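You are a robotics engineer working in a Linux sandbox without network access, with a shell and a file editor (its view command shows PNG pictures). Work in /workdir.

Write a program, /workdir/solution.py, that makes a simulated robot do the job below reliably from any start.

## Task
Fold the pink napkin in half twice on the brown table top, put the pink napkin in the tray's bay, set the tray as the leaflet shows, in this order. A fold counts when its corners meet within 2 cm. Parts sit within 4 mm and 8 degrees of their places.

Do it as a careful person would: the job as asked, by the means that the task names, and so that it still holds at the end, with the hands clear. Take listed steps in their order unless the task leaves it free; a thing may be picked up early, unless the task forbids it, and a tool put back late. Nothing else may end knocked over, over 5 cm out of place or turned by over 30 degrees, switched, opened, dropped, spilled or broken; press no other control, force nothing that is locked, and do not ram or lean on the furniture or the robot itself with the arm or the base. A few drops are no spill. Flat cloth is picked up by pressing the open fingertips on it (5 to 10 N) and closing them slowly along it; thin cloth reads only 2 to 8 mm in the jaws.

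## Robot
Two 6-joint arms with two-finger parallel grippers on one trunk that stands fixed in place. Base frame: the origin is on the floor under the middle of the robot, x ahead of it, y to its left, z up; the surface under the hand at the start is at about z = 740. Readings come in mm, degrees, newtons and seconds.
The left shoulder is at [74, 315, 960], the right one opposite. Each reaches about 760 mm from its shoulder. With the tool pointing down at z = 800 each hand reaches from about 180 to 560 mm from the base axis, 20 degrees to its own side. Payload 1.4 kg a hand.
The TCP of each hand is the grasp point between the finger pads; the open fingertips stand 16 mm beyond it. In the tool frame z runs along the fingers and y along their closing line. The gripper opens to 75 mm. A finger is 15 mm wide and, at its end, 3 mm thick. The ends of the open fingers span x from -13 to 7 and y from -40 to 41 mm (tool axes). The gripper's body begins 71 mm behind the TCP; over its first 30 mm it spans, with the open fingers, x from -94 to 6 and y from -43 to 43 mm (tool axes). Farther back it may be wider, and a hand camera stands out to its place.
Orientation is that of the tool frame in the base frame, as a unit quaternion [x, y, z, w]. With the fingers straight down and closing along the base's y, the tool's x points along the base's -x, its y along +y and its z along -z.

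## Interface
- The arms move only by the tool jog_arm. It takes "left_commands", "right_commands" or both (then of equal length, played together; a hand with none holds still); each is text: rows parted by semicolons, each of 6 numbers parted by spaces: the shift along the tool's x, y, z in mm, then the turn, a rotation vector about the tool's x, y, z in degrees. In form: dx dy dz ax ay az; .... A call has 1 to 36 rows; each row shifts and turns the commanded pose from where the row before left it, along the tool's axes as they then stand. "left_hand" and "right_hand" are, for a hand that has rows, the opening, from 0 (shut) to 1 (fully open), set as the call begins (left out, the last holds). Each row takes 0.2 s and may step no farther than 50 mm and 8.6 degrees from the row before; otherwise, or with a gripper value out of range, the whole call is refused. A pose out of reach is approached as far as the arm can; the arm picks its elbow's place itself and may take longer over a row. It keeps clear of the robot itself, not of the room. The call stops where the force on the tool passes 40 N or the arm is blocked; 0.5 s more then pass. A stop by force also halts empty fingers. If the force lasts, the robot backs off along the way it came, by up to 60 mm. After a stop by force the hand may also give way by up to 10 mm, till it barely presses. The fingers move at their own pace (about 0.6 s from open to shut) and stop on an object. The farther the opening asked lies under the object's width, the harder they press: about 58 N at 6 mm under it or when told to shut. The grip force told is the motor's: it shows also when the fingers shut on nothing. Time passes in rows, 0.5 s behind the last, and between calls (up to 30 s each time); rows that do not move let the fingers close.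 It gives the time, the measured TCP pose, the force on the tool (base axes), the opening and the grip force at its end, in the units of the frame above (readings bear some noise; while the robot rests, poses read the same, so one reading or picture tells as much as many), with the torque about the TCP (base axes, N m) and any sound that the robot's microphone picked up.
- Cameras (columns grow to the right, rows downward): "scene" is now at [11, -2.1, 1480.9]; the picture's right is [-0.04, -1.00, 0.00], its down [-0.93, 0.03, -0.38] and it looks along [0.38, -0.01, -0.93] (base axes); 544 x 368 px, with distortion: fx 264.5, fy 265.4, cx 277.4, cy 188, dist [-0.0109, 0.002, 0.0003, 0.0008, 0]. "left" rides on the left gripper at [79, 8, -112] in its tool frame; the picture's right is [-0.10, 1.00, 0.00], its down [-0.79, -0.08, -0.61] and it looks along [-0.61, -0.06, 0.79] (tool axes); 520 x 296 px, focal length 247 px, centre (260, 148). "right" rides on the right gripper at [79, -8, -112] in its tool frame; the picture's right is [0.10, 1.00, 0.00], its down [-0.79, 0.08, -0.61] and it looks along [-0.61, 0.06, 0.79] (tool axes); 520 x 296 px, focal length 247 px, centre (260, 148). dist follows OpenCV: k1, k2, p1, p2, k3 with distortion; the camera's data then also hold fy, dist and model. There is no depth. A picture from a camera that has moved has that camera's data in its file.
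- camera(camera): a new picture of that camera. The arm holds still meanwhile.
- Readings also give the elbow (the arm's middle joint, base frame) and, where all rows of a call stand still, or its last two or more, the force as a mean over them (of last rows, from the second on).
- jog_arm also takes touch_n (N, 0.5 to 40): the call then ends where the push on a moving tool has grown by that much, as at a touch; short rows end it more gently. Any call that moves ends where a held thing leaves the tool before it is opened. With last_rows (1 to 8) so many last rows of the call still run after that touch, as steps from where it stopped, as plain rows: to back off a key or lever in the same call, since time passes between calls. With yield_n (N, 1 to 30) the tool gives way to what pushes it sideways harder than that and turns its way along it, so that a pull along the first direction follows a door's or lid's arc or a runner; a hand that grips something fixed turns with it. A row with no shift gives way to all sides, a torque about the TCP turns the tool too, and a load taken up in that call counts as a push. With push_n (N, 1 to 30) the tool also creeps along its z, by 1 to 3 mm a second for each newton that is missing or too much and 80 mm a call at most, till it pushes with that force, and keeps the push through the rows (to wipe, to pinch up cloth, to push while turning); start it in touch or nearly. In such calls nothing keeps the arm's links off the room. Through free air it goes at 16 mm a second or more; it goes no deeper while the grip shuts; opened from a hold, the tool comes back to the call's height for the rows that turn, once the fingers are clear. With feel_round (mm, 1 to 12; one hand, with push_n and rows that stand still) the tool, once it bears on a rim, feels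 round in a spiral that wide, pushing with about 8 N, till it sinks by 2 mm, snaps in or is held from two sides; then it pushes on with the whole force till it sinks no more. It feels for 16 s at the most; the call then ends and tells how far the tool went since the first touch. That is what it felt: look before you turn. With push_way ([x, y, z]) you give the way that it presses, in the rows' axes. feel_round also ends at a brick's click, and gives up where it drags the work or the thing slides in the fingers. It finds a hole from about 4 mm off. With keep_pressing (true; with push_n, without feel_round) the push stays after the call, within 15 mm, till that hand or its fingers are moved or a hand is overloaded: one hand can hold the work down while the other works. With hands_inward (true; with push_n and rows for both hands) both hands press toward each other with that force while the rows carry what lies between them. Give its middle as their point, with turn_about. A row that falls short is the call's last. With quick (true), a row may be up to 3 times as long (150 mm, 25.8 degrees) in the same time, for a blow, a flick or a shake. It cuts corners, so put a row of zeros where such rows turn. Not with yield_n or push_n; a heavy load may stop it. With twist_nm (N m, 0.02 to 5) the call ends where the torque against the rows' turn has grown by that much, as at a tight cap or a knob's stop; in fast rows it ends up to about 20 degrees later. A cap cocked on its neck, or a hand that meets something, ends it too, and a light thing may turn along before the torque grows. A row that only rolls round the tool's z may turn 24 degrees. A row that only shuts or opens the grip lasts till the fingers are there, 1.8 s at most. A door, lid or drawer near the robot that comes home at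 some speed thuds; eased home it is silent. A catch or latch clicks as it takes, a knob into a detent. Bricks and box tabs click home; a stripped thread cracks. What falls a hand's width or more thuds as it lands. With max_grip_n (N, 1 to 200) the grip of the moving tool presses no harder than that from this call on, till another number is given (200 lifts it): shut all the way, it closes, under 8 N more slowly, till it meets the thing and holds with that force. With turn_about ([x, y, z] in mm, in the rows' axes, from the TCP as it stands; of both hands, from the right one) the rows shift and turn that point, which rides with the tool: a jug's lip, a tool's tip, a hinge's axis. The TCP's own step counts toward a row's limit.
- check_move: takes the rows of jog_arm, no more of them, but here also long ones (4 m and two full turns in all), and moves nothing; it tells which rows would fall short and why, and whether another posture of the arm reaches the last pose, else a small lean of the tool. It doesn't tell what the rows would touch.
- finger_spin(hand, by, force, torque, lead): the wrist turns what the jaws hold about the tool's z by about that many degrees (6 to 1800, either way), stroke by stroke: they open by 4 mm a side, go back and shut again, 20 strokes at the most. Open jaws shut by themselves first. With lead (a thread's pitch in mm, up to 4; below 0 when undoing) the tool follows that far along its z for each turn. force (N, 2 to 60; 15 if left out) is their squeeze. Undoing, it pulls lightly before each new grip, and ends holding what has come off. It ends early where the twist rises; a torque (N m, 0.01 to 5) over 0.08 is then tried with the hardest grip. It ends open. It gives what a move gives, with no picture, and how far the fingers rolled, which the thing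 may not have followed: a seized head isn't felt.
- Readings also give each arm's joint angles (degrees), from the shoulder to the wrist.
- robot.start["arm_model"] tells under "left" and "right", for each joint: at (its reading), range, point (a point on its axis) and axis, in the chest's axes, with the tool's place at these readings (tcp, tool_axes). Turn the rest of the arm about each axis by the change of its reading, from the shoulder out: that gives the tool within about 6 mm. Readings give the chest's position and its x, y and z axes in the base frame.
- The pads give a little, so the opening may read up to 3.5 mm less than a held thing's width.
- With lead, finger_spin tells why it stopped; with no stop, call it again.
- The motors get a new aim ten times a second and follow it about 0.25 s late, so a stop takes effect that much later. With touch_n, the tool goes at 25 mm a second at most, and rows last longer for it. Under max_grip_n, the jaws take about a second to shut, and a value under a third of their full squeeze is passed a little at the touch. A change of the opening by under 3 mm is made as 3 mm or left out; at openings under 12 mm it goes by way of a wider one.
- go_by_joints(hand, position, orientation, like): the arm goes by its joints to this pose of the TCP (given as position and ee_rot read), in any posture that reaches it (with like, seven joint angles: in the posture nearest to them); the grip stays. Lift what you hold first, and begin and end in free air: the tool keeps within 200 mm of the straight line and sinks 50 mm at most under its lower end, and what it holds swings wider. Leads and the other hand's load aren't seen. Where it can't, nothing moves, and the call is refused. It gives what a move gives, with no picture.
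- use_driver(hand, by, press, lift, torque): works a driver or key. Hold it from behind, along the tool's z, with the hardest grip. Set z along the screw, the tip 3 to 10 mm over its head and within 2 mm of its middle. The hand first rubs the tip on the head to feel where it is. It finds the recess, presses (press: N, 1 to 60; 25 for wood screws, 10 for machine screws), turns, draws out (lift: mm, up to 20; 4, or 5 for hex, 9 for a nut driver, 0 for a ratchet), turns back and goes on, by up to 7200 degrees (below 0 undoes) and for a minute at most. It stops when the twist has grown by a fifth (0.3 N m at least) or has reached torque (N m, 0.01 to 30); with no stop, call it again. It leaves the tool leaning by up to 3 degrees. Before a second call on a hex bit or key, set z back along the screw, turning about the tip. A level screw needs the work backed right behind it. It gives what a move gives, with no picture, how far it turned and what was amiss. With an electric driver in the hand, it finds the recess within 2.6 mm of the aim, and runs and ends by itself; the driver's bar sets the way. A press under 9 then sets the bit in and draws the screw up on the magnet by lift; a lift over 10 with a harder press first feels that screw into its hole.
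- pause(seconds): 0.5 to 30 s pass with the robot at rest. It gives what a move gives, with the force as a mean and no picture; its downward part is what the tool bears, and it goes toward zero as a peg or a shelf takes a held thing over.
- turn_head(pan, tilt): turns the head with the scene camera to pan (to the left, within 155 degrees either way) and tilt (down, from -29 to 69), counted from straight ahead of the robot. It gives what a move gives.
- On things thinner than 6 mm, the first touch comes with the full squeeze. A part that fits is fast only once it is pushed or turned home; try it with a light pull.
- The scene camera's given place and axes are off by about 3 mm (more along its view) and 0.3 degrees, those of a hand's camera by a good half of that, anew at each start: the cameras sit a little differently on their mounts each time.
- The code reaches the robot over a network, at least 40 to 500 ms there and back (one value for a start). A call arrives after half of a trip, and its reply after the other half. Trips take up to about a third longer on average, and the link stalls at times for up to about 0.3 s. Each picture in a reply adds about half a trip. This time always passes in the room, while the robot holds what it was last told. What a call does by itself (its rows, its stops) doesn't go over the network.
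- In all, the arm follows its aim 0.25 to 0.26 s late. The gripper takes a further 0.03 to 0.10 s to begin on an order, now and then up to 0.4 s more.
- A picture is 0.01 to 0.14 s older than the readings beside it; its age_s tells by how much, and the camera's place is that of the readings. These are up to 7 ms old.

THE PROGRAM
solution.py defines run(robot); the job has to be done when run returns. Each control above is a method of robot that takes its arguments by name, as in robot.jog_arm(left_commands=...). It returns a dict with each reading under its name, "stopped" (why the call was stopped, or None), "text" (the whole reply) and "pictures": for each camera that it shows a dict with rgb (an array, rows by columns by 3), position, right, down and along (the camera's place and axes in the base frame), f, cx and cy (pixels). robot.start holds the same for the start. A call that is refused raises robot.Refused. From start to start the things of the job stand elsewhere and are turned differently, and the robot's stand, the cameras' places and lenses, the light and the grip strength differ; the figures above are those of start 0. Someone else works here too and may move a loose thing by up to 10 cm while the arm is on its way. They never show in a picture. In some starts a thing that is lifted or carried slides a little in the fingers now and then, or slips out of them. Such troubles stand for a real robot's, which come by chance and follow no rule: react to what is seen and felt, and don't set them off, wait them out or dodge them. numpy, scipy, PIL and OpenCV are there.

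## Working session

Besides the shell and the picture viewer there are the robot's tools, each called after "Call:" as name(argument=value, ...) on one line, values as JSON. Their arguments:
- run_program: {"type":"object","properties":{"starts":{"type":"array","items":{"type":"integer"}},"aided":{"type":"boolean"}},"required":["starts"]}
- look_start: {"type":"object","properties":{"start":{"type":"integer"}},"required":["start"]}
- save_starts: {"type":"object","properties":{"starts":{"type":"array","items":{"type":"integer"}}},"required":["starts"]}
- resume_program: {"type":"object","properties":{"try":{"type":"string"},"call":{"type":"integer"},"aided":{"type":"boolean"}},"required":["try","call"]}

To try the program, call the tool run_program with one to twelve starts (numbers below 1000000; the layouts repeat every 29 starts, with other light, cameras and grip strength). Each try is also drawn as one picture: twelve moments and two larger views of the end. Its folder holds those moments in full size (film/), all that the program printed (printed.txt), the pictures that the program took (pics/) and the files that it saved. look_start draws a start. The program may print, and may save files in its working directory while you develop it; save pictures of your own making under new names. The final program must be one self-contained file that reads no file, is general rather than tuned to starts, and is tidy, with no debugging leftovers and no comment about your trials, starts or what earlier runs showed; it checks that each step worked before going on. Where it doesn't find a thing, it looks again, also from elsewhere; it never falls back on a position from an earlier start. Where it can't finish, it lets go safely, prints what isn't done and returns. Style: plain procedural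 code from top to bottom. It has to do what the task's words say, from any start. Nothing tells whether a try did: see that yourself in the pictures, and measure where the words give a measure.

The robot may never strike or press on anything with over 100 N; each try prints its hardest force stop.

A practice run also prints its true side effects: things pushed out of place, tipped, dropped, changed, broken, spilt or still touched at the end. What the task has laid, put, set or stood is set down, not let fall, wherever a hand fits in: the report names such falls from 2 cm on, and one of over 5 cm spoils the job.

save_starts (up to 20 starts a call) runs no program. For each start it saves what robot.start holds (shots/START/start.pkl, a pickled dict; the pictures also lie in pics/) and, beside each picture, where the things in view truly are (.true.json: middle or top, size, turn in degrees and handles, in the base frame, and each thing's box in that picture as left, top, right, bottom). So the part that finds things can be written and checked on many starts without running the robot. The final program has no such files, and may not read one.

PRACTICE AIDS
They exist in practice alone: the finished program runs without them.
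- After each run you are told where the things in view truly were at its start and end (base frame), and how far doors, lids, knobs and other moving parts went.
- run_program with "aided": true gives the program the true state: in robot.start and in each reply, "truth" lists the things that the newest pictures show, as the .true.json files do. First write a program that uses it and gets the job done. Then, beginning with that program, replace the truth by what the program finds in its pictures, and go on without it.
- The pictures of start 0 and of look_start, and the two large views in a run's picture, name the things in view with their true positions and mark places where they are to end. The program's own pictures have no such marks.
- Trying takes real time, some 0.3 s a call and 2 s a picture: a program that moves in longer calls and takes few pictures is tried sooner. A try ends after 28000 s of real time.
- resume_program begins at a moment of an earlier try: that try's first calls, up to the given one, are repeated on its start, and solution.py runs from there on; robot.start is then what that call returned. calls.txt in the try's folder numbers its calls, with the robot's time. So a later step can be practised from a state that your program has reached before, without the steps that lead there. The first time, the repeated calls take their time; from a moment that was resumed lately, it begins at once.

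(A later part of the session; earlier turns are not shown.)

View /workdir/dev/m.png

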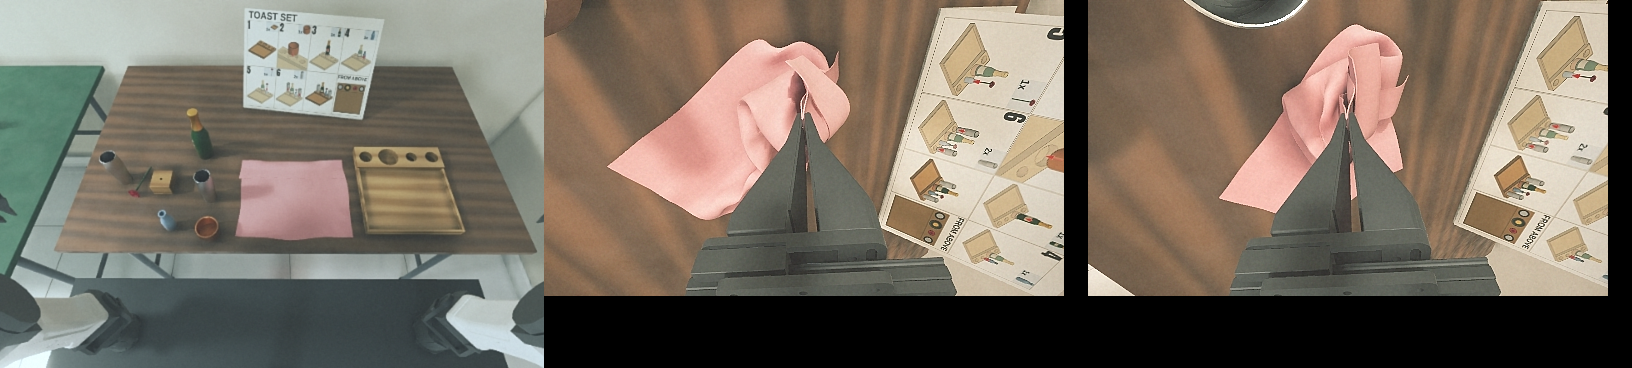

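```bash
cd /workdir/dev; ls; ls src; wc -l src/*; cat src/10_core.py
```

```text
boxcal.py
build.sh
cal.pkl
cal.py
cal2.py
devwrap.py
e1.py
e2.py
e3.py
e4.py
e5.py
e6.py
e7.py
ef.py
exp.sh
g_left.png
g_right.png
head.py
kin.py
kin0.py
lg.py
lib.py
m.png
mont.py
off.py
old_40_napkin.py
ortho.py
params.py
see.sh
src
t.py
t2.py
t_cal.py
t_cal2.py
t_gap.py
t_k.py
t_k2.py
tab.py
x1.py
x10.py
x10h.py
x11.py
x12.py
x13.py
x14.py
x15.py
x16.py
x16h.py
x17.py
x18.py
x19.py
x2.py
x20.py
x21.py
x21h.py
x22h.py
x23h.py
x24.py
x25.py
x26.py
x27.py
x3.py
x4.py
x5.py
x6.py
x7.py
x8.py
x9.py
10_core.py
20_plan.py
30_vision.py
34_find.py
40_napkin.py
  277 src/10_core.py
  185 src/20_plan.py
  172 src/30_vision.py
   96 src/34_find.py
  359 src/40_napkin.py
 1089 total
"""Fold the napkin twice, lay it in the tray's bay, then set the tray as the leaflet shows.

Lengths are in mm and angles in degrees. A pose is a 4 x 4 matrix in the base frame.
"""
from itertools import product
from types import SimpleNamespace as Record

import cv2
import numpy as np
from numpy.linalg import inv, norm
from scipy.ndimage import gaussian_filter1d, map_coordinates, maximum_filter1d
from scipy.optimize import least_squares
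from scipy.spatial.transform import Rotation

TABLE = 740.0
SIDE = {'left': 1, 'right': -1}
OTHER = {'left': 'right', 'right': 'left'}
X, Y, Z = 0, 1, 2
UP = np.array([0.0, 0.0, 1.0])
JAWS = 75.0
FINGERTIP = np.array([0.0, 0.0, 16.0])
CAMERA = np.array([79.0, 0.0, -112.0])
JOINT_STIFFNESS = np.array([1.4, 1.4, 1.4, 0.19, 0.19, 0.19])  # N m a degree
JOINT_RANGE = np.array([[-148, 173], [-88, 118], [22, 175], [-88, 88], [2, 178], [-118, 118]])

ARM = {}
WORLD = Record()


class GiveUp(Exception):
    """A step cannot be done."""


# ---------------------------------------------------------------- poses

def shift(by):
    by = np.asarray(by, float)
    pose = np.zeros(by.shape[:-1] + (4, 4)) + np.eye(4)
    pose[..., :3, 3] = by
    return pose


def turn(axis, angle):
    angle = np.radians(angle)
    i, j = (axis + 1) % 3, (axis + 2) % 3
    pose = np.zeros(np.shape(angle) + (4, 4)) + np.eye(4)
    pose[..., i, i] = pose[..., j, j] = np.cos(angle)
    pose[..., j, i] = np.sin(angle)
    pose[..., i, j] = -np.sin(angle)
    return pose


def step_pose(step):
    """The pose of a shift and a rotation vector."""
    pose = shift(step[..., :3])
    pose[..., :3, :3] = Rotation.from_rotvec(np.radians(step[..., 3:])).as_matrix()
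    return pose


def pose_step(pose):
    return np.r_[pose[:3, 3], np.degrees(Rotation.from_matrix(pose[:3, :3]).as_rotvec())]


def tool_pose(point, yaw, pitch, roll=0.0):
    """Fingers down, then swung forward by pitch toward the heading yaw."""
    return shift(point) @ turn(Z, yaw) @ turn(Y, 180 - np.asarray(pitch)) @ turn(Z, roll)


def place_of(pose):
    return pose[..., :3, 3]


def carried(pose, points):
    return points @ np.swapaxes(pose[..., :3, :3], -1, -2) + pose[..., None, :3, 3]


def raised(pose, height):
    return shift(height * UP) @ pose


def heading(vector):
    return np.degrees(np.arctan2(vector[..., 1], vector[..., 0]))


def level(angle):
    angle = np.radians(angle)
    return np.stack([np.cos(angle), np.sin(angle), 0 * angle], -1)


def unit(vector):
    return vector / (norm(vector, axis=-1, keepdims=True) + 1e-9)


def line(start, end, pace=28.0, count=None):
    """Poses from start (left out) to end, pace mm or a fifth as many degrees apart."""
    step = pose_step(inv(start) @ end)
    count = count or int(max(norm(step[:3]), 5 * norm(step[3:])) / pace) + 1
    return start @ step_pose(np.outer(np.arange(1, count + 1) / count, step))


def lines(poses, pace=28.0):
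    return np.concatenate([line(a, b, pace) for a, b in zip(poses, poses[1:])])


# ---------------------------------------------------------------- kinematics

def root(hand):
    return np.array([60.0, 300.0 * SIDE[hand], 960.0])


def chain(hand, joints):
    """Poses of elbow, wrist, knuckle and tool."""
    side, q = SIDE[hand], np.moveaxis(joints, -1, 0)
    shoulder = shift(root(hand)) @ turn(Z, -side * q[0]) @ shift([20, 0, 0])
    elbow = shoulder @ turn(Y, q[1]) @ shift([0, 0, 264])
    wrist = elbow @ turn(Y, q[2] - 90) @ shift([245, 0, 60])
    knuckle = wrist @ turn(Y, q[3]) @ shift([74, 0, 0])
    flange = knuckle @ turn(Z, side * (q[4] - 90)) @ turn(X, -side * q[5])
    return elbow, wrist, knuckle, flange @ shift([166.3, 0, -44]) @ turn(Y, 90)


def joints_for(hand, pose):
    """Joint angles of a tool pose; out of reach, the elbow's angle leaves its range."""
    side = SIDE[hand]
    knuckle = place_of(pose @ shift([-44, 0, -166.3])) - root(hand)
    yaw = heading(knuckle)
    flange = turn(Z, -yaw) @ pose @ turn(Y, -90)
    swing = np.degrees(np.arcsin(np.clip(flange[..., 1, 0], -1, 1)))
    dip = np.arctan2(-flange[..., 2, 0], flange[..., 0, 0])
    roll = np.degrees(np.arctan2(-flange[..., 1, 2], flange[..., 1, 1]))
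    out = norm(knuckle[..., :2], axis=-1) - 20 - 74 * np.cos(dip)
    up = knuckle[..., 2] + 74 * np.sin(dip)
    upper, fore, span = 264.0, np.hypot(245, 60), np.hypot(out, up)
    lift = np.arccos(np.clip((upper ** 2 + span ** 2 - fore ** 2) / (2 * upper * span), -1, 1))
    bend = np.arccos(np.clip((span ** 2 - upper ** 2 - fore ** 2) / (2 * upper * fore), -1, 1))
    shoulder = np.degrees(np.arctan2(out, up) - lift)
    elbow = np.degrees(bend + np.arctan2(60, 245))
    wrist = np.degrees(dip) - shoulder - elbow + 90
    return np.stack([-side * yaw, shoulder, elbow, wrist, 90 + side * swing, -side * roll], -1)


def motor_angles(hand, pose):
    """What the motors read when the tool truly has this pose."""
    errors = ARM[hand].errors
    return joints_for(hand, shift(-errors[6:9]) @ pose) - errors[:6]


def true_pose(hand, joints, errors):
    return shift(errors[6:9]) @ chain(hand, joints + errors[:6])[-1]


def leeway(hand, pose):
    """The least angle that a joint has left to its limit."""
    joints = motor_angles(hand, pose)
    return np.minimum(joints - JOINT_RANGE[:, 0], JOINT_RANGE[:, 1] - joints).min(-1)


def bearing(hand, point):
    return heading(np.asarray(point) - root(hand))


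def tool(hand):
    return true_pose(hand, ARM[hand].joints, ARM[hand].errors)


# ---------------------------------------------------------------- motion

def start_arms(reply):
    """errors: joint offsets, shift of the arm's root and shift of its camera on the mount.

    aim is the commanded pose. The joints trail it by sag, and by play against their way.
    push is the force that the hand is to exert.
    """
    for hand in SIDE:
        ARM[hand] = Record(errors=np.zeros(12), sag=np.zeros(6), way=np.zeros(6), push=np.zeros(3),
                           load=None, play=np.array([0.25, 0.7, 0.5, 0.45, 0.45, 0.3]))
    take_readings(reply)
    for hand, arm in ARM.items():
        arm.aim = chain(hand, arm.joints)[-1]


def take_readings(reply):
    for hand, arm in ARM.items():
        pose = shift(reply[hand + '_position'])
        pose[:3, :3] = Rotation.from_quat(reply[hand + '_ee_rot']).as_matrix()
        arm.joints = joints_for(hand, pose)
        arm.width = reply[hand + '_gripper_width']
        arm.squeeze = reply[hand + '_grasp_force']
        arm.force = np.array(reply[hand + '_ft_force'])
    return reply


def jog(rows, **options):
    for hand, steps in rows.items():
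        options[hand + '_commands'] = ';'.join(' '.join('%.3f' % v for v in row) for row in steps)
    return take_readings(WORLD.robot.jog_arm(**options))


def lead_for(hand, joints, force):
    """How far the soft joints must be led for the fingertips to push with this force."""
    places = place_of(chain(hand, joints + 0.01 * np.eye(7, 6))[-1] @ shift(FINGERTIP))
    return (places[:6] - places[6]) @ force / np.radians(10) / JOINT_STIFFNESS


def rows_for(hand, poses):
    """Rows that take the tool through these poses, leading each joint by what it trails."""
    arm, rows = ARM[hand], []
    before = arm.joints
    for joints in motor_angles(hand, poses):
        arm.way = np.where(abs(joints - before) > 0.03, np.sign(joints - before), arm.way)
        lead = arm.sag + arm.play * arm.way + lead_for(hand, joints, arm.push)
        step = pose_step(inv(arm.aim) @ chain(hand, joints + lead)[-1])
        step = (step / max(1, norm(step[:3]) / 49, norm(step[3:]) / 8.4)).round(3)
        arm.aim = arm.aim @ step_pose(step)
        rows.append(step)
        before = joints
    return rows


def follow(paths, free=True, **options):
    """Play a path for each hand. In free air, learn how far the joints trail."""
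    count = max(len(path) for path in paths.values()) + 1
    paths = {hand: np.array(path)[np.minimum(np.arange(count), len(path) - 1)]
             for hand, path in paths.items()}
    for part in np.array_split(np.arange(count), (count + 35) // 36):
        reply = jog({hand: rows_for(hand, path[part]) for hand, path in paths.items()}, **options)
        if reply['stopped']:
            for hand in paths:
                ARM[hand].aim = chain(hand, ARM[hand].joints + ARM[hand].sag)[-1]
            return False
        if 'out of reach' in reply['text']:
            dbg('SHORT', [l for l in reply['text'].split('\n') if 'out of reach' in l])  # DEV
            for hand in paths:
                renew_aim(hand)
            return False
    for hand, path in paths.items():
        arm = ARM[hand]
        miss = np.clip(motor_angles(hand, path[-1]) - arm.joints, -2, 2) * free
        arm.sag = np.clip(arm.sag + 0.8 * miss, -5, 5)
        arm.play = np.clip(arm.play + 0.2 * np.clip(miss, -0.5, 0.5) * arm.way, 0.1, 1.3)
    return True


def settle(goals, within=1.0):
    """Correct the hands until they read their goals."""
    for _ in range(6):
        misses = {hand: pose_step(inv(goal) @ tool(hand)) for hand, goal in goals.items()}
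        off = {hand: [goals[hand]] for hand, miss in misses.items()
               if max(norm(miss[:3]), 2.5 * norm(miss[3:])) > within}
        if not off or not follow(off):
            return


def glide(hand, goal, pace=28.0, within=None, **options):
    """Go straight to a pose."""
    done = follow({hand: line(tool(hand), goal, pace)}, **options)
    if done and within:
        settle({hand: goal}, within)
    return done


def open_to(hand, width, rows=3, **options):
    jog({hand: np.zeros((rows, 6))}, **{hand + '_hand': float(np.clip(width / JAWS, 0, 1))}, **options)


def renew_aim(hand):
    """Calls that press or stop change the commanded pose; set it anew, in free air."""
    arm = ARM[hand]
    aim = chain(hand, arm.joints)[-1]
    try:
        take_readings(WORLD.robot.go_by_joints(
            hand=hand, position=place_of(aim).tolist(), like=np.insert(arm.joints, 2, 0).tolist(),
            orientation=Rotation.from_matrix(aim[:3, :3]).as_quat().tolist()))
    except WORLD.robot.Refused:
        return
    arm.aim, arm.sag = aim, np.zeros(6)
```

```bash
cd /workdir/dev; cat src/20_plan.py src/30_vision.py
```

```text
# ---------------------------------------------------------------- shapes and free space

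# The round things as (height, radius) from the foot up.
PROFILE = {
    'flute': [(0, 19), (20, 19), (65, 22.5), (85, 22.5), (118, 20.5)],
    'sleeve': [(0, 30.3), (44, 30.3)],
    'bottle': [(0, 26), (100, 26), (135, 13), (170, 11.5), (184, 13)],
    'vase': [(0, 16), (50, 16), (72, 8), (84, 9)],
    'rose': [(0, 2.7), (94, 2.7), (108, 17), (116, 15)],
    'block': [(0, 39), (43, 39)],
}
# A finger's sections as (z, least x, thickness) in the tool frame.
FINGER = np.array([(16, -9, 3), (4, -17, 4.5), (-8, -27, 7), (-20, -40, 11), (-32, -55, 16),
                   (-44, -74, 22), (-56, -88, 24), (-68, -88, 24)], float)
# Middles of the balls that make up the wrist, in the knuckle's frame.
KNUCKLE = np.array([(-37, 0, 0), (-37, 0, 45), (0, 0, 35), (0, 0, 60)], float)
# In the tray's frame, whose origin lies on the table under its middle.
TRAY_HALF, TRAY_WALL, TRAY_FLOOR = np.array([140.0, 132.0]), 20.0, 8.0
RAIL_FRONT, RAIL_TOP = 63.7, 28.0
HOLE_X = 101.9
HOLES = {'left flute': (102.0, 19.7), 'sleeve': (32.0, 30.7), 'vase': (-39.05, 16.73),
         'right flute': (-102.0, 19.7)}


def height_of(kind):
    return PROFILE[kind][-1][0]


def radius_at(kind, height):
    return np.interp(height, *np.transpose(PROFILE[kind]))


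def finger_points(width, side):
    return np.array([(x, side * (width / 2 + out), z) for z, least, thick in FINGER
                     for x in np.linspace(least, 6, int((6 - least) / 16) + 2)
                     for out in (0, thick)])


def hand_balls(width):
    """The gripper with its camera as balls (x, y, z, radius) in the tool frame."""
    balls = [(*point, 0) for side in (1, -1) for point in finger_points(width, side)]
    balls += [(x, y, -76, 14) for x in (-80, -56, -32, -8) for y in (-32, -11, 11, 32)]
    balls += [(-44, 0, z, 34) for z in (-105, -135)] + [(-44, 0, -166, 45)]
    balls += [(x, 0, -132, 9) for x in (0, 20, 40, 60)]
    balls += [(x, y, z, 11) for x, z in ((77, -127), (94, -114), (98, -120), (82, -133))
              for y in (-20, 0, 20)]
    return np.array(balls, float)


def load_balls(load):
    """What the hand holds as balls in the tool frame."""
    heights = np.linspace(0, height_of(load.kind), int(height_of(load.kind) / 20) + 2)
    points = [radius_at(load.kind, z) * level(angle) + z * UP
              for z in heights for angle in range(0, 360, 36)]
    return np.c_[carried(load.pose, np.array(points)), np.zeros(len(points))]


def gap_to_thing(thing, points):
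    local = (points - place_of(thing.pose)) @ thing.pose[:3, :3]
    along = local[..., 2]
    radius = np.maximum(radius_at(thing.kind, along - 3), radius_at(thing.kind, along + 3))
    aside = np.hypot(local[..., 0], local[..., 1]) - radius
    beyond = np.maximum(-along, along - height_of(thing.kind))
    return np.where((aside > 0) & (beyond > 0), np.hypot(aside, beyond), np.maximum(aside, beyond))


def gap_to_box(pose, low, high, points):
    local = (points - place_of(pose)) @ pose[:3, :3]
    return np.maximum(low - local, local - high).max(-1)


def gap_to_fittings(points):
    """Distance to the robot's base plate, the leaflet and the tray."""
    gaps = [gap_to_box(np.eye(4), [-200, -430, 850], [160, 430, 872], points),
            gap_to_box(WORLD.leaflet @ turn(Y, 36), [0, -215, -20], [200, 215, 335], points),
            gap_to_box(WORLD.tray, [*-TRAY_HALF, -9], [*TRAY_HALF, TRAY_WALL], points),
            gap_to_box(WORLD.tray, [RAIL_FRONT, -TRAY_HALF[1], -9], [*TRAY_HALF, RAIL_TOP], points)]
    return np.min(gaps, 0)


def body_points(hand, poses, width, load=None):
    """Middles and radii of the balls that make up hand, load and forearm at each pose."""
    balls = hand_balls(width)
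    if load is not None:
        balls = np.vstack([balls, load_balls(load)])
    elbow, wrist, knuckle, _ = chain(hand, joints_for(hand, poses))
    forearm = np.stack([place_of(wrist + share * (elbow - wrist)) for share in (0, 0.2, 0.4, 0.7)], -2)
    links = [carried(poses, balls[:, :3]), forearm, carried(knuckle, KNUCKLE)]
    return np.concatenate(links, -2), np.r_[balls[:, 3], np.full(4 + len(KNUCKLE), 43)]


def gap_between(first, second):
    """The least distance between two sets of balls."""
    (points, radii), (others, other_radii) = ((p[..., r > 0, :], r[r > 0]) for p, r in (first, second))
    spans = norm(points[..., :, None, :] - others[..., None, :, :], axis=-1)
    return (spans - radii[:, None] - other_radii).min((-1, -2))


def clearance(hand, poses, width=JAWS, load=None, but=(), table=0.0, fittings=0.0, other=None):
    """Room around the arm at each pose. The table and the fittings count as that much farther.

    The other hand stands where it is, or at the poses given.
    """
    points, radii = body_points(hand, poses, width, load)
    gaps = [points[..., 2] - TABLE + table, gap_to_fittings(points) + fittings]
    gaps += [gap_to_thing(thing, points) for thing in WORLD.things
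             if not any(thing is one for one in but)]
    room = (np.min(gaps, 0) - radii).min(-1)
    elbow = place_of(chain(hand, joints_for(hand, poses))[0])
    upper_arm = root(hand) + np.array([[0, -60], [0, 0], [0.2, 0], [0.4, 0], [0.6, 0]]) @ np.stack([elbow - root(hand), 0 * elbow + UP], -2)
    room = np.minimum(room, gap_between((points[..., :-8, :], radii[:-8]), (upper_arm, np.full(5, 58))))
    other = tool(OTHER[hand]) if other is None else other
    if norm(place_of(poses) - place_of(other), axis=-1).min(initial=999) < 500:
        room = np.minimum(room, gap_between((points, radii), body_points(OTHER[hand], other, width)))
    return np.where(leeway(hand, poses) > 2, room, -99)


def route(hand, goal, room):
    """The shortest way, keeping low with a load, that leaves this much room."""
    arm, start = ARM[hand], tool(hand)
    ends = place_of(np.array([start, goal]))
    end_room = clearance(hand, np.array([start, goal]), arm.width, arm.load, table=12)
    rng = np.random.default_rng(len(WORLD.things))
    ways = [(0, [start, goal])]
    for spread in rng.uniform(0, 1, 1500):
        top = ends[:, 2].min() + rng.uniform(0, 300) * spread ** 0.5
        way = [start]
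        for share, pose in zip((0, 0.5, 1), (start, line(start, goal, count=2)[0], goal)):
            point = place_of(pose) + rng.normal(0, (130 if share == 0.5 else 35) * spread, 3)
            point[2] = max(top, place_of(pose)[2])
            if arm.load is None and share != 0.5:
                pose = pose @ turn(Y, rng.normal(0, 25 * spread)) @ turn(Z, rng.normal(0, 25 * spread))
            way.append(shift(point - place_of(pose)) @ pose)
        way.append(goal)
        length = norm(np.diff(place_of(np.array(way)), axis=0), axis=1).sum()
        ways.append((length + 150 * spread + (4 * (top - ends[:, 2].min()) if arm.load else 0), way))
    for _, way in sorted(ways, key=lambda entry: entry[0]):
        if leeway(hand, np.array(way[1:])).min() < 2:
            continue
        path = lines(way, 16)
        from_ends = norm(place_of(path)[:, None] - ends, axis=-1)
        need = np.minimum(room, (np.maximum(end_room, -8) - 2 + 0.12 * from_ends).min(1))
        if all((clearance(hand, path[k::4], arm.width, arm.load, table=12) >= need[k::4]).all()
               for k in range(min(4, len(path)))):
            return way
    return None


def travel(hand, goal, within=None, rooms=(25, 15, 8), **options):
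    """Go to a pose around all that stands on the table."""
    for room in rooms:
        way = route(hand, goal, room)
        if way:
            if not follow({hand: lines(way, 20 if ARM[hand].load else 32)}, **options):
                return False
            if within:
                settle({hand: goal}, within)
            return True
    return False


def parking_pose(hand):
    return tool_pose([230, 480 * SIDE[hand], 1020], 45 * SIDE[hand], 20)


def park(hand):
    """Take the hand up and out of the head camera's view."""
    if norm(place_of(tool(hand) - parking_pose(hand))) > 30:
        if not travel(hand, parking_pose(hand)):
            raise GiveUp('the %s hand finds no way up from the table' % hand)
        renew_aim(hand)


def rise_from_start():
    """Before anything is known: straight up, then aside, high above the table."""
    ways = {}
    for hand in SIDE:
        start = tool(hand)
        high = tool_pose([*place_of(start)[:2], 1025], bearing(hand, place_of(start)) / 2, 20)
        ways[hand] = lines([start, high, parking_pose(hand)])
    follow(ways, left_hand=1.0, right_hand=1.0)
    for hand in SIDE:
        renew_aim(hand)


# ---------------------------------------------------------------- pictures

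def camera_pose(view, errors):
    return true_pose(view.camera, view.joints, errors) @ shift(errors[9:]) @ view.mount


def project(view, points, pose=None):
    local = carried(inv(view.pose if pose is None else pose), points.reshape(-1, 3))
    flat = local[:, :2] / np.maximum(local[:, 2:], 1)
    flat = flat * (1 + view.bulge * np.minimum((flat ** 2).sum(1, keepdims=True), 3))
    return (flat * view.focal + view.centre).reshape(points.shape[:-1] + (2,))


def on_plane(view, pixels, height, pose=None):
    """Where the rays of these pixels meet a level plane."""
    pose = view.pose if pose is None else pose
    flat = (pixels - view.centre) / view.focal
    flat = flat / (1 + view.bulge * (flat ** 2).sum(-1, keepdims=True))
    rays = flat @ pose[:3, :2].T + pose[:3, 2]
    return place_of(pose) + rays * (height - pose[2, 3]) / np.minimum(rays[..., 2:], -0.02)


def sample(image, pixels, outside=0.0):
    grid = pixels.reshape(-1, pixels.shape[-2], 2).astype(np.float32)
    values = cv2.remap(image.astype(np.float32), grid, None, cv2.INTER_LINEAR,
                       borderMode=cv2.BORDER_CONSTANT, borderValue=(outside,) * 4)
    return values.reshape(pixels.shape[:-1] + image.shape[2:])


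def covered(view, point_sets, grow=0):
    """The mask of the convex hulls of these point sets."""
    mask = np.zeros(view.rgb.shape[:2], np.uint8)
    for points in point_sets:
        pixels = np.clip(project(view, points), -3000, 3000).round().astype(np.int32)
        cv2.fillConvexPoly(mask, cv2.convexHull(pixels), 1)
    return cv2.dilate(mask, np.ones((2 * grow + 1,) * 2, np.uint8)) > 0


def look(camera):
    """A picture with its camera's true pose and a mask of what the own fingers hide."""
    raw = WORLD.robot.camera(camera=camera)['pictures'][camera]
    pose = shift(raw['position'])
    pose[:3, :3] = np.transpose([raw['right'], raw['down'], raw['along']])
    view = Record(camera=camera, rgb=np.asarray(raw['rgb'], np.float32), pose=pose,
                  focal=np.array([raw['f'], raw.get('fy', raw['f'])]),
                  centre=np.array([raw['cx'], raw['cy']]), bulge=raw.get('dist', [0])[0])
    view.hidden = np.zeros(view.rgb.shape[:2], bool)
    if camera in ARM:
        arm = ARM[camera]
        view.joints, view.mount = arm.joints, inv(chain(camera, arm.joints)[-1]) @ pose
        view.pose = camera_pose(view, arm.errors)
        fingers = [finger_points(arm.width, side) for side in (1, -1)]
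        pieces = [points[abs(points[:, 2] - z) < 7] for points in fingers for z in FINGER[1:, 0] + 6]
        pieces.append(np.array(list(product((-88, 8), (-50, 50), (-62, -90)))))
        view.hidden = covered(view, [carried(tool(camera), points) for points in pieces], 7)
    return view


def find_edges(view, image, pixels, normals, reach, blocked=None):
    """Along each normal, where the image rises most steeply, and by how much a pixel."""
    steps = np.arange(-reach - 0.5, reach + 0.51, 0.25)
    spots = pixels[:, None] + steps[:, None] * normals[:, None]
    values = sample(image, spots)
    slopes = values[:, 4:] - values[:, :-4]
    best = slopes.argmax(1)
    good = sample(view.hidden if blocked is None else blocked, spots, 1.0).max(1) == 0
    good &= (best > 0) & (best < slopes.shape[1] - 1)
    return pixels + steps[2:-2][best, None] * normals, slopes.max(1) * good


def tints(view, blur=0.8):
    """Log ratios of red to green and of blue to green, and the log brightness."""
    logs = np.log(cv2.GaussianBlur(view.rgb, (0, 0), blur) + 4)
    return np.dstack([logs[..., 0] - logs[..., 1], logs[..., 2] - logs[..., 1], logs.mean(-1)])


# ---------------------------------------------------------------- the napkin's outline

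def napkin_mask(view):
    red, blue, _ = np.moveaxis(tints(view), -1, 0)
    pink = (red + blue > 0.11) & (blue > -0.1) & (red > 0.1) & (red < 0.6) & ~view.hidden
    pink = cv2.morphologyEx(pink.astype(np.uint8), cv2.MORPH_OPEN, np.ones((3, 3)))
    count, labels, stats, _ = cv2.connectedComponentsWithStats(pink, connectivity=4)
    sizes = stats[1:, cv2.CC_STAT_AREA]
    return np.isin(labels, 1 + np.flatnonzero(sizes > max(150, 0.08 * sizes.max(initial=0))))


def napkin_edge(view):
    """Pixels along the napkin's outline, in order."""
    mask = napkin_mask(view)
    contours = cv2.findContours(mask.astype(np.uint8), cv2.RETR_EXTERNAL, cv2.CHAIN_APPROX_NONE)[0]
    if not contours:
        return np.zeros((0, 2))
    pixels = np.vstack(contours)[:, 0].astype(float)
    rise = np.gradient(cv2.GaussianBlur(mask.astype(np.float32), (0, 0), 2))
    inward = unit(sample(np.dstack(rise[::-1]), pixels))
    image = cv2.GaussianBlur(view.rgb[..., 0] + view.rgb[..., 2], (0, 0), 0.7)
    pixels, steep = find_edges(view, image, pixels, inward, 3)
    return pixels[steep > 0.35 * np.percentile(steep, 80) + 3]


# ---------------------------------------------------------------- calibration

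def outline_field(outline):
    """A function that gives the signed distance of points from a closed outline."""
    middle = outline.mean(0)[:2]
    mask = np.zeros((1400, 1400), np.uint8)
    cv2.fillPoly(mask, [((outline[:, :2] - middle) * 32 + 700 * 16).round().astype(np.int32)], 1, shift=4)
    field = cv2.distanceTransform(1 - mask, cv2.DIST_L2, 0) - cv2.distanceTransform(mask, cv2.DIST_L2, 0)
    field = cv2.GaussianBlur(field.astype(float) / 2, (0, 0), 4)
    return lambda points: map_coordinates(
        field, ((points[:, :2] - middle) * 2 + 700).T[::-1], order=1, mode='nearest')


def fit_errors(hand, views, outline):
    """Fit the arm's errors so that its views of the napkin agree with the head camera's.

    The head camera's outline is coarse, so it may swell as a whole and at each of some knots.
    """
    field, middle, knots = outline_field(outline), outline.mean(0), np.arange(0, 360, 12)
    spread = np.r_[np.full(6, 3.0), 6, 6, 4, np.full(3, 1.7), 2.0, np.full(len(knots), 0.8)]

    def misses(guess):
        gaps = []
        for view in views:
            points = on_plane(view, view.edge, TABLE + 1.5, camera_pose(view, guess[:12]))
            swell = guess[12] + np.interp(heading(points - middle), knots, guess[13:], period=360)
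            sharpness = 100 * (view.pose[2, 3] - TABLE) / ((points - place_of(view.pose)) ** 2).sum(1)
            gaps.append((field(points) - swell) * sharpness)
        return np.r_[np.concatenate(gaps), 0.4 * guess / spread]

    guess = np.zeros(len(spread))
    for scale in (10, 3, 1, 0.3):
        guess = least_squares(lambda g: soften(misses(g), scale, len(spread)), guess,
                              x_scale=spread, ftol=1e-3, max_nfev=25).x
    return guess[:12], 3 * np.median(abs(misses(guess)[:-len(spread)]))


def soften(misses, scale, priors=0):
    """Residuals whose squares give a Cauchy loss; the last ones, the priors, stay as they are."""
    soft = np.sign(misses) * scale * np.sqrt(np.log1p((misses / scale) ** 2))
    return np.where(np.arange(len(misses)) < len(misses) - priors, soft, misses)


def peek(hand, target, yaw=0, pitch=5, roll=0, distance=360, room=45):
    """A picture that has the target between the fingertips, from about this side."""
    tries = np.array(list(product((0, -20, 20, -45, 45), (0, 10, 20, 30, 45, -10), (0, 50, 100, 160, -40))))
    back = CAMERA + (distance + tries[:, 2:]) * unit(np.array([-0.52, 0, 0.85]))
    poses = tool_pose(target, bearing(hand, target) + yaw + tries[:, 0], pitch + tries[:, 1], roll) @ shift(-back)
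    cost = abs(tries) @ [1, 1, 0.2]
    usable = (clearance(hand, poses) > room) & (leeway(hand, poses) > 7)
    for pose in poses[usable][cost[usable].argsort()][:3]:
        if travel(hand, pose, rooms=(room, 0.7 * room)):
            return look(hand)
    return None


def calibrate(hand, outline):
    """Find the arm's errors from pictures of the flat napkin."""
    middle, views = (outline.max(0) + outline.min(0)) / 2, []
    for side in ((0, 5, 0), (45, 25, 0), (0, 35, 0), (-45, 25, 0), (0, 15, -60), (0, -15, 0), (0, 15, 60)):
        view = peek(hand, middle, *side)
        if view:
            view.edge = napkin_edge(view)[::3]
            views += [view] * (len(view.edge) > 40)
    if len(views) < 4:
        return False
    ARM[hand].errors, miss = fit_errors(hand, views, outline)
    dbg('cal', hand, len(views), ARM[hand].errors, 'miss %.2f' % miss)  # DEV
    return miss < 1.5
```

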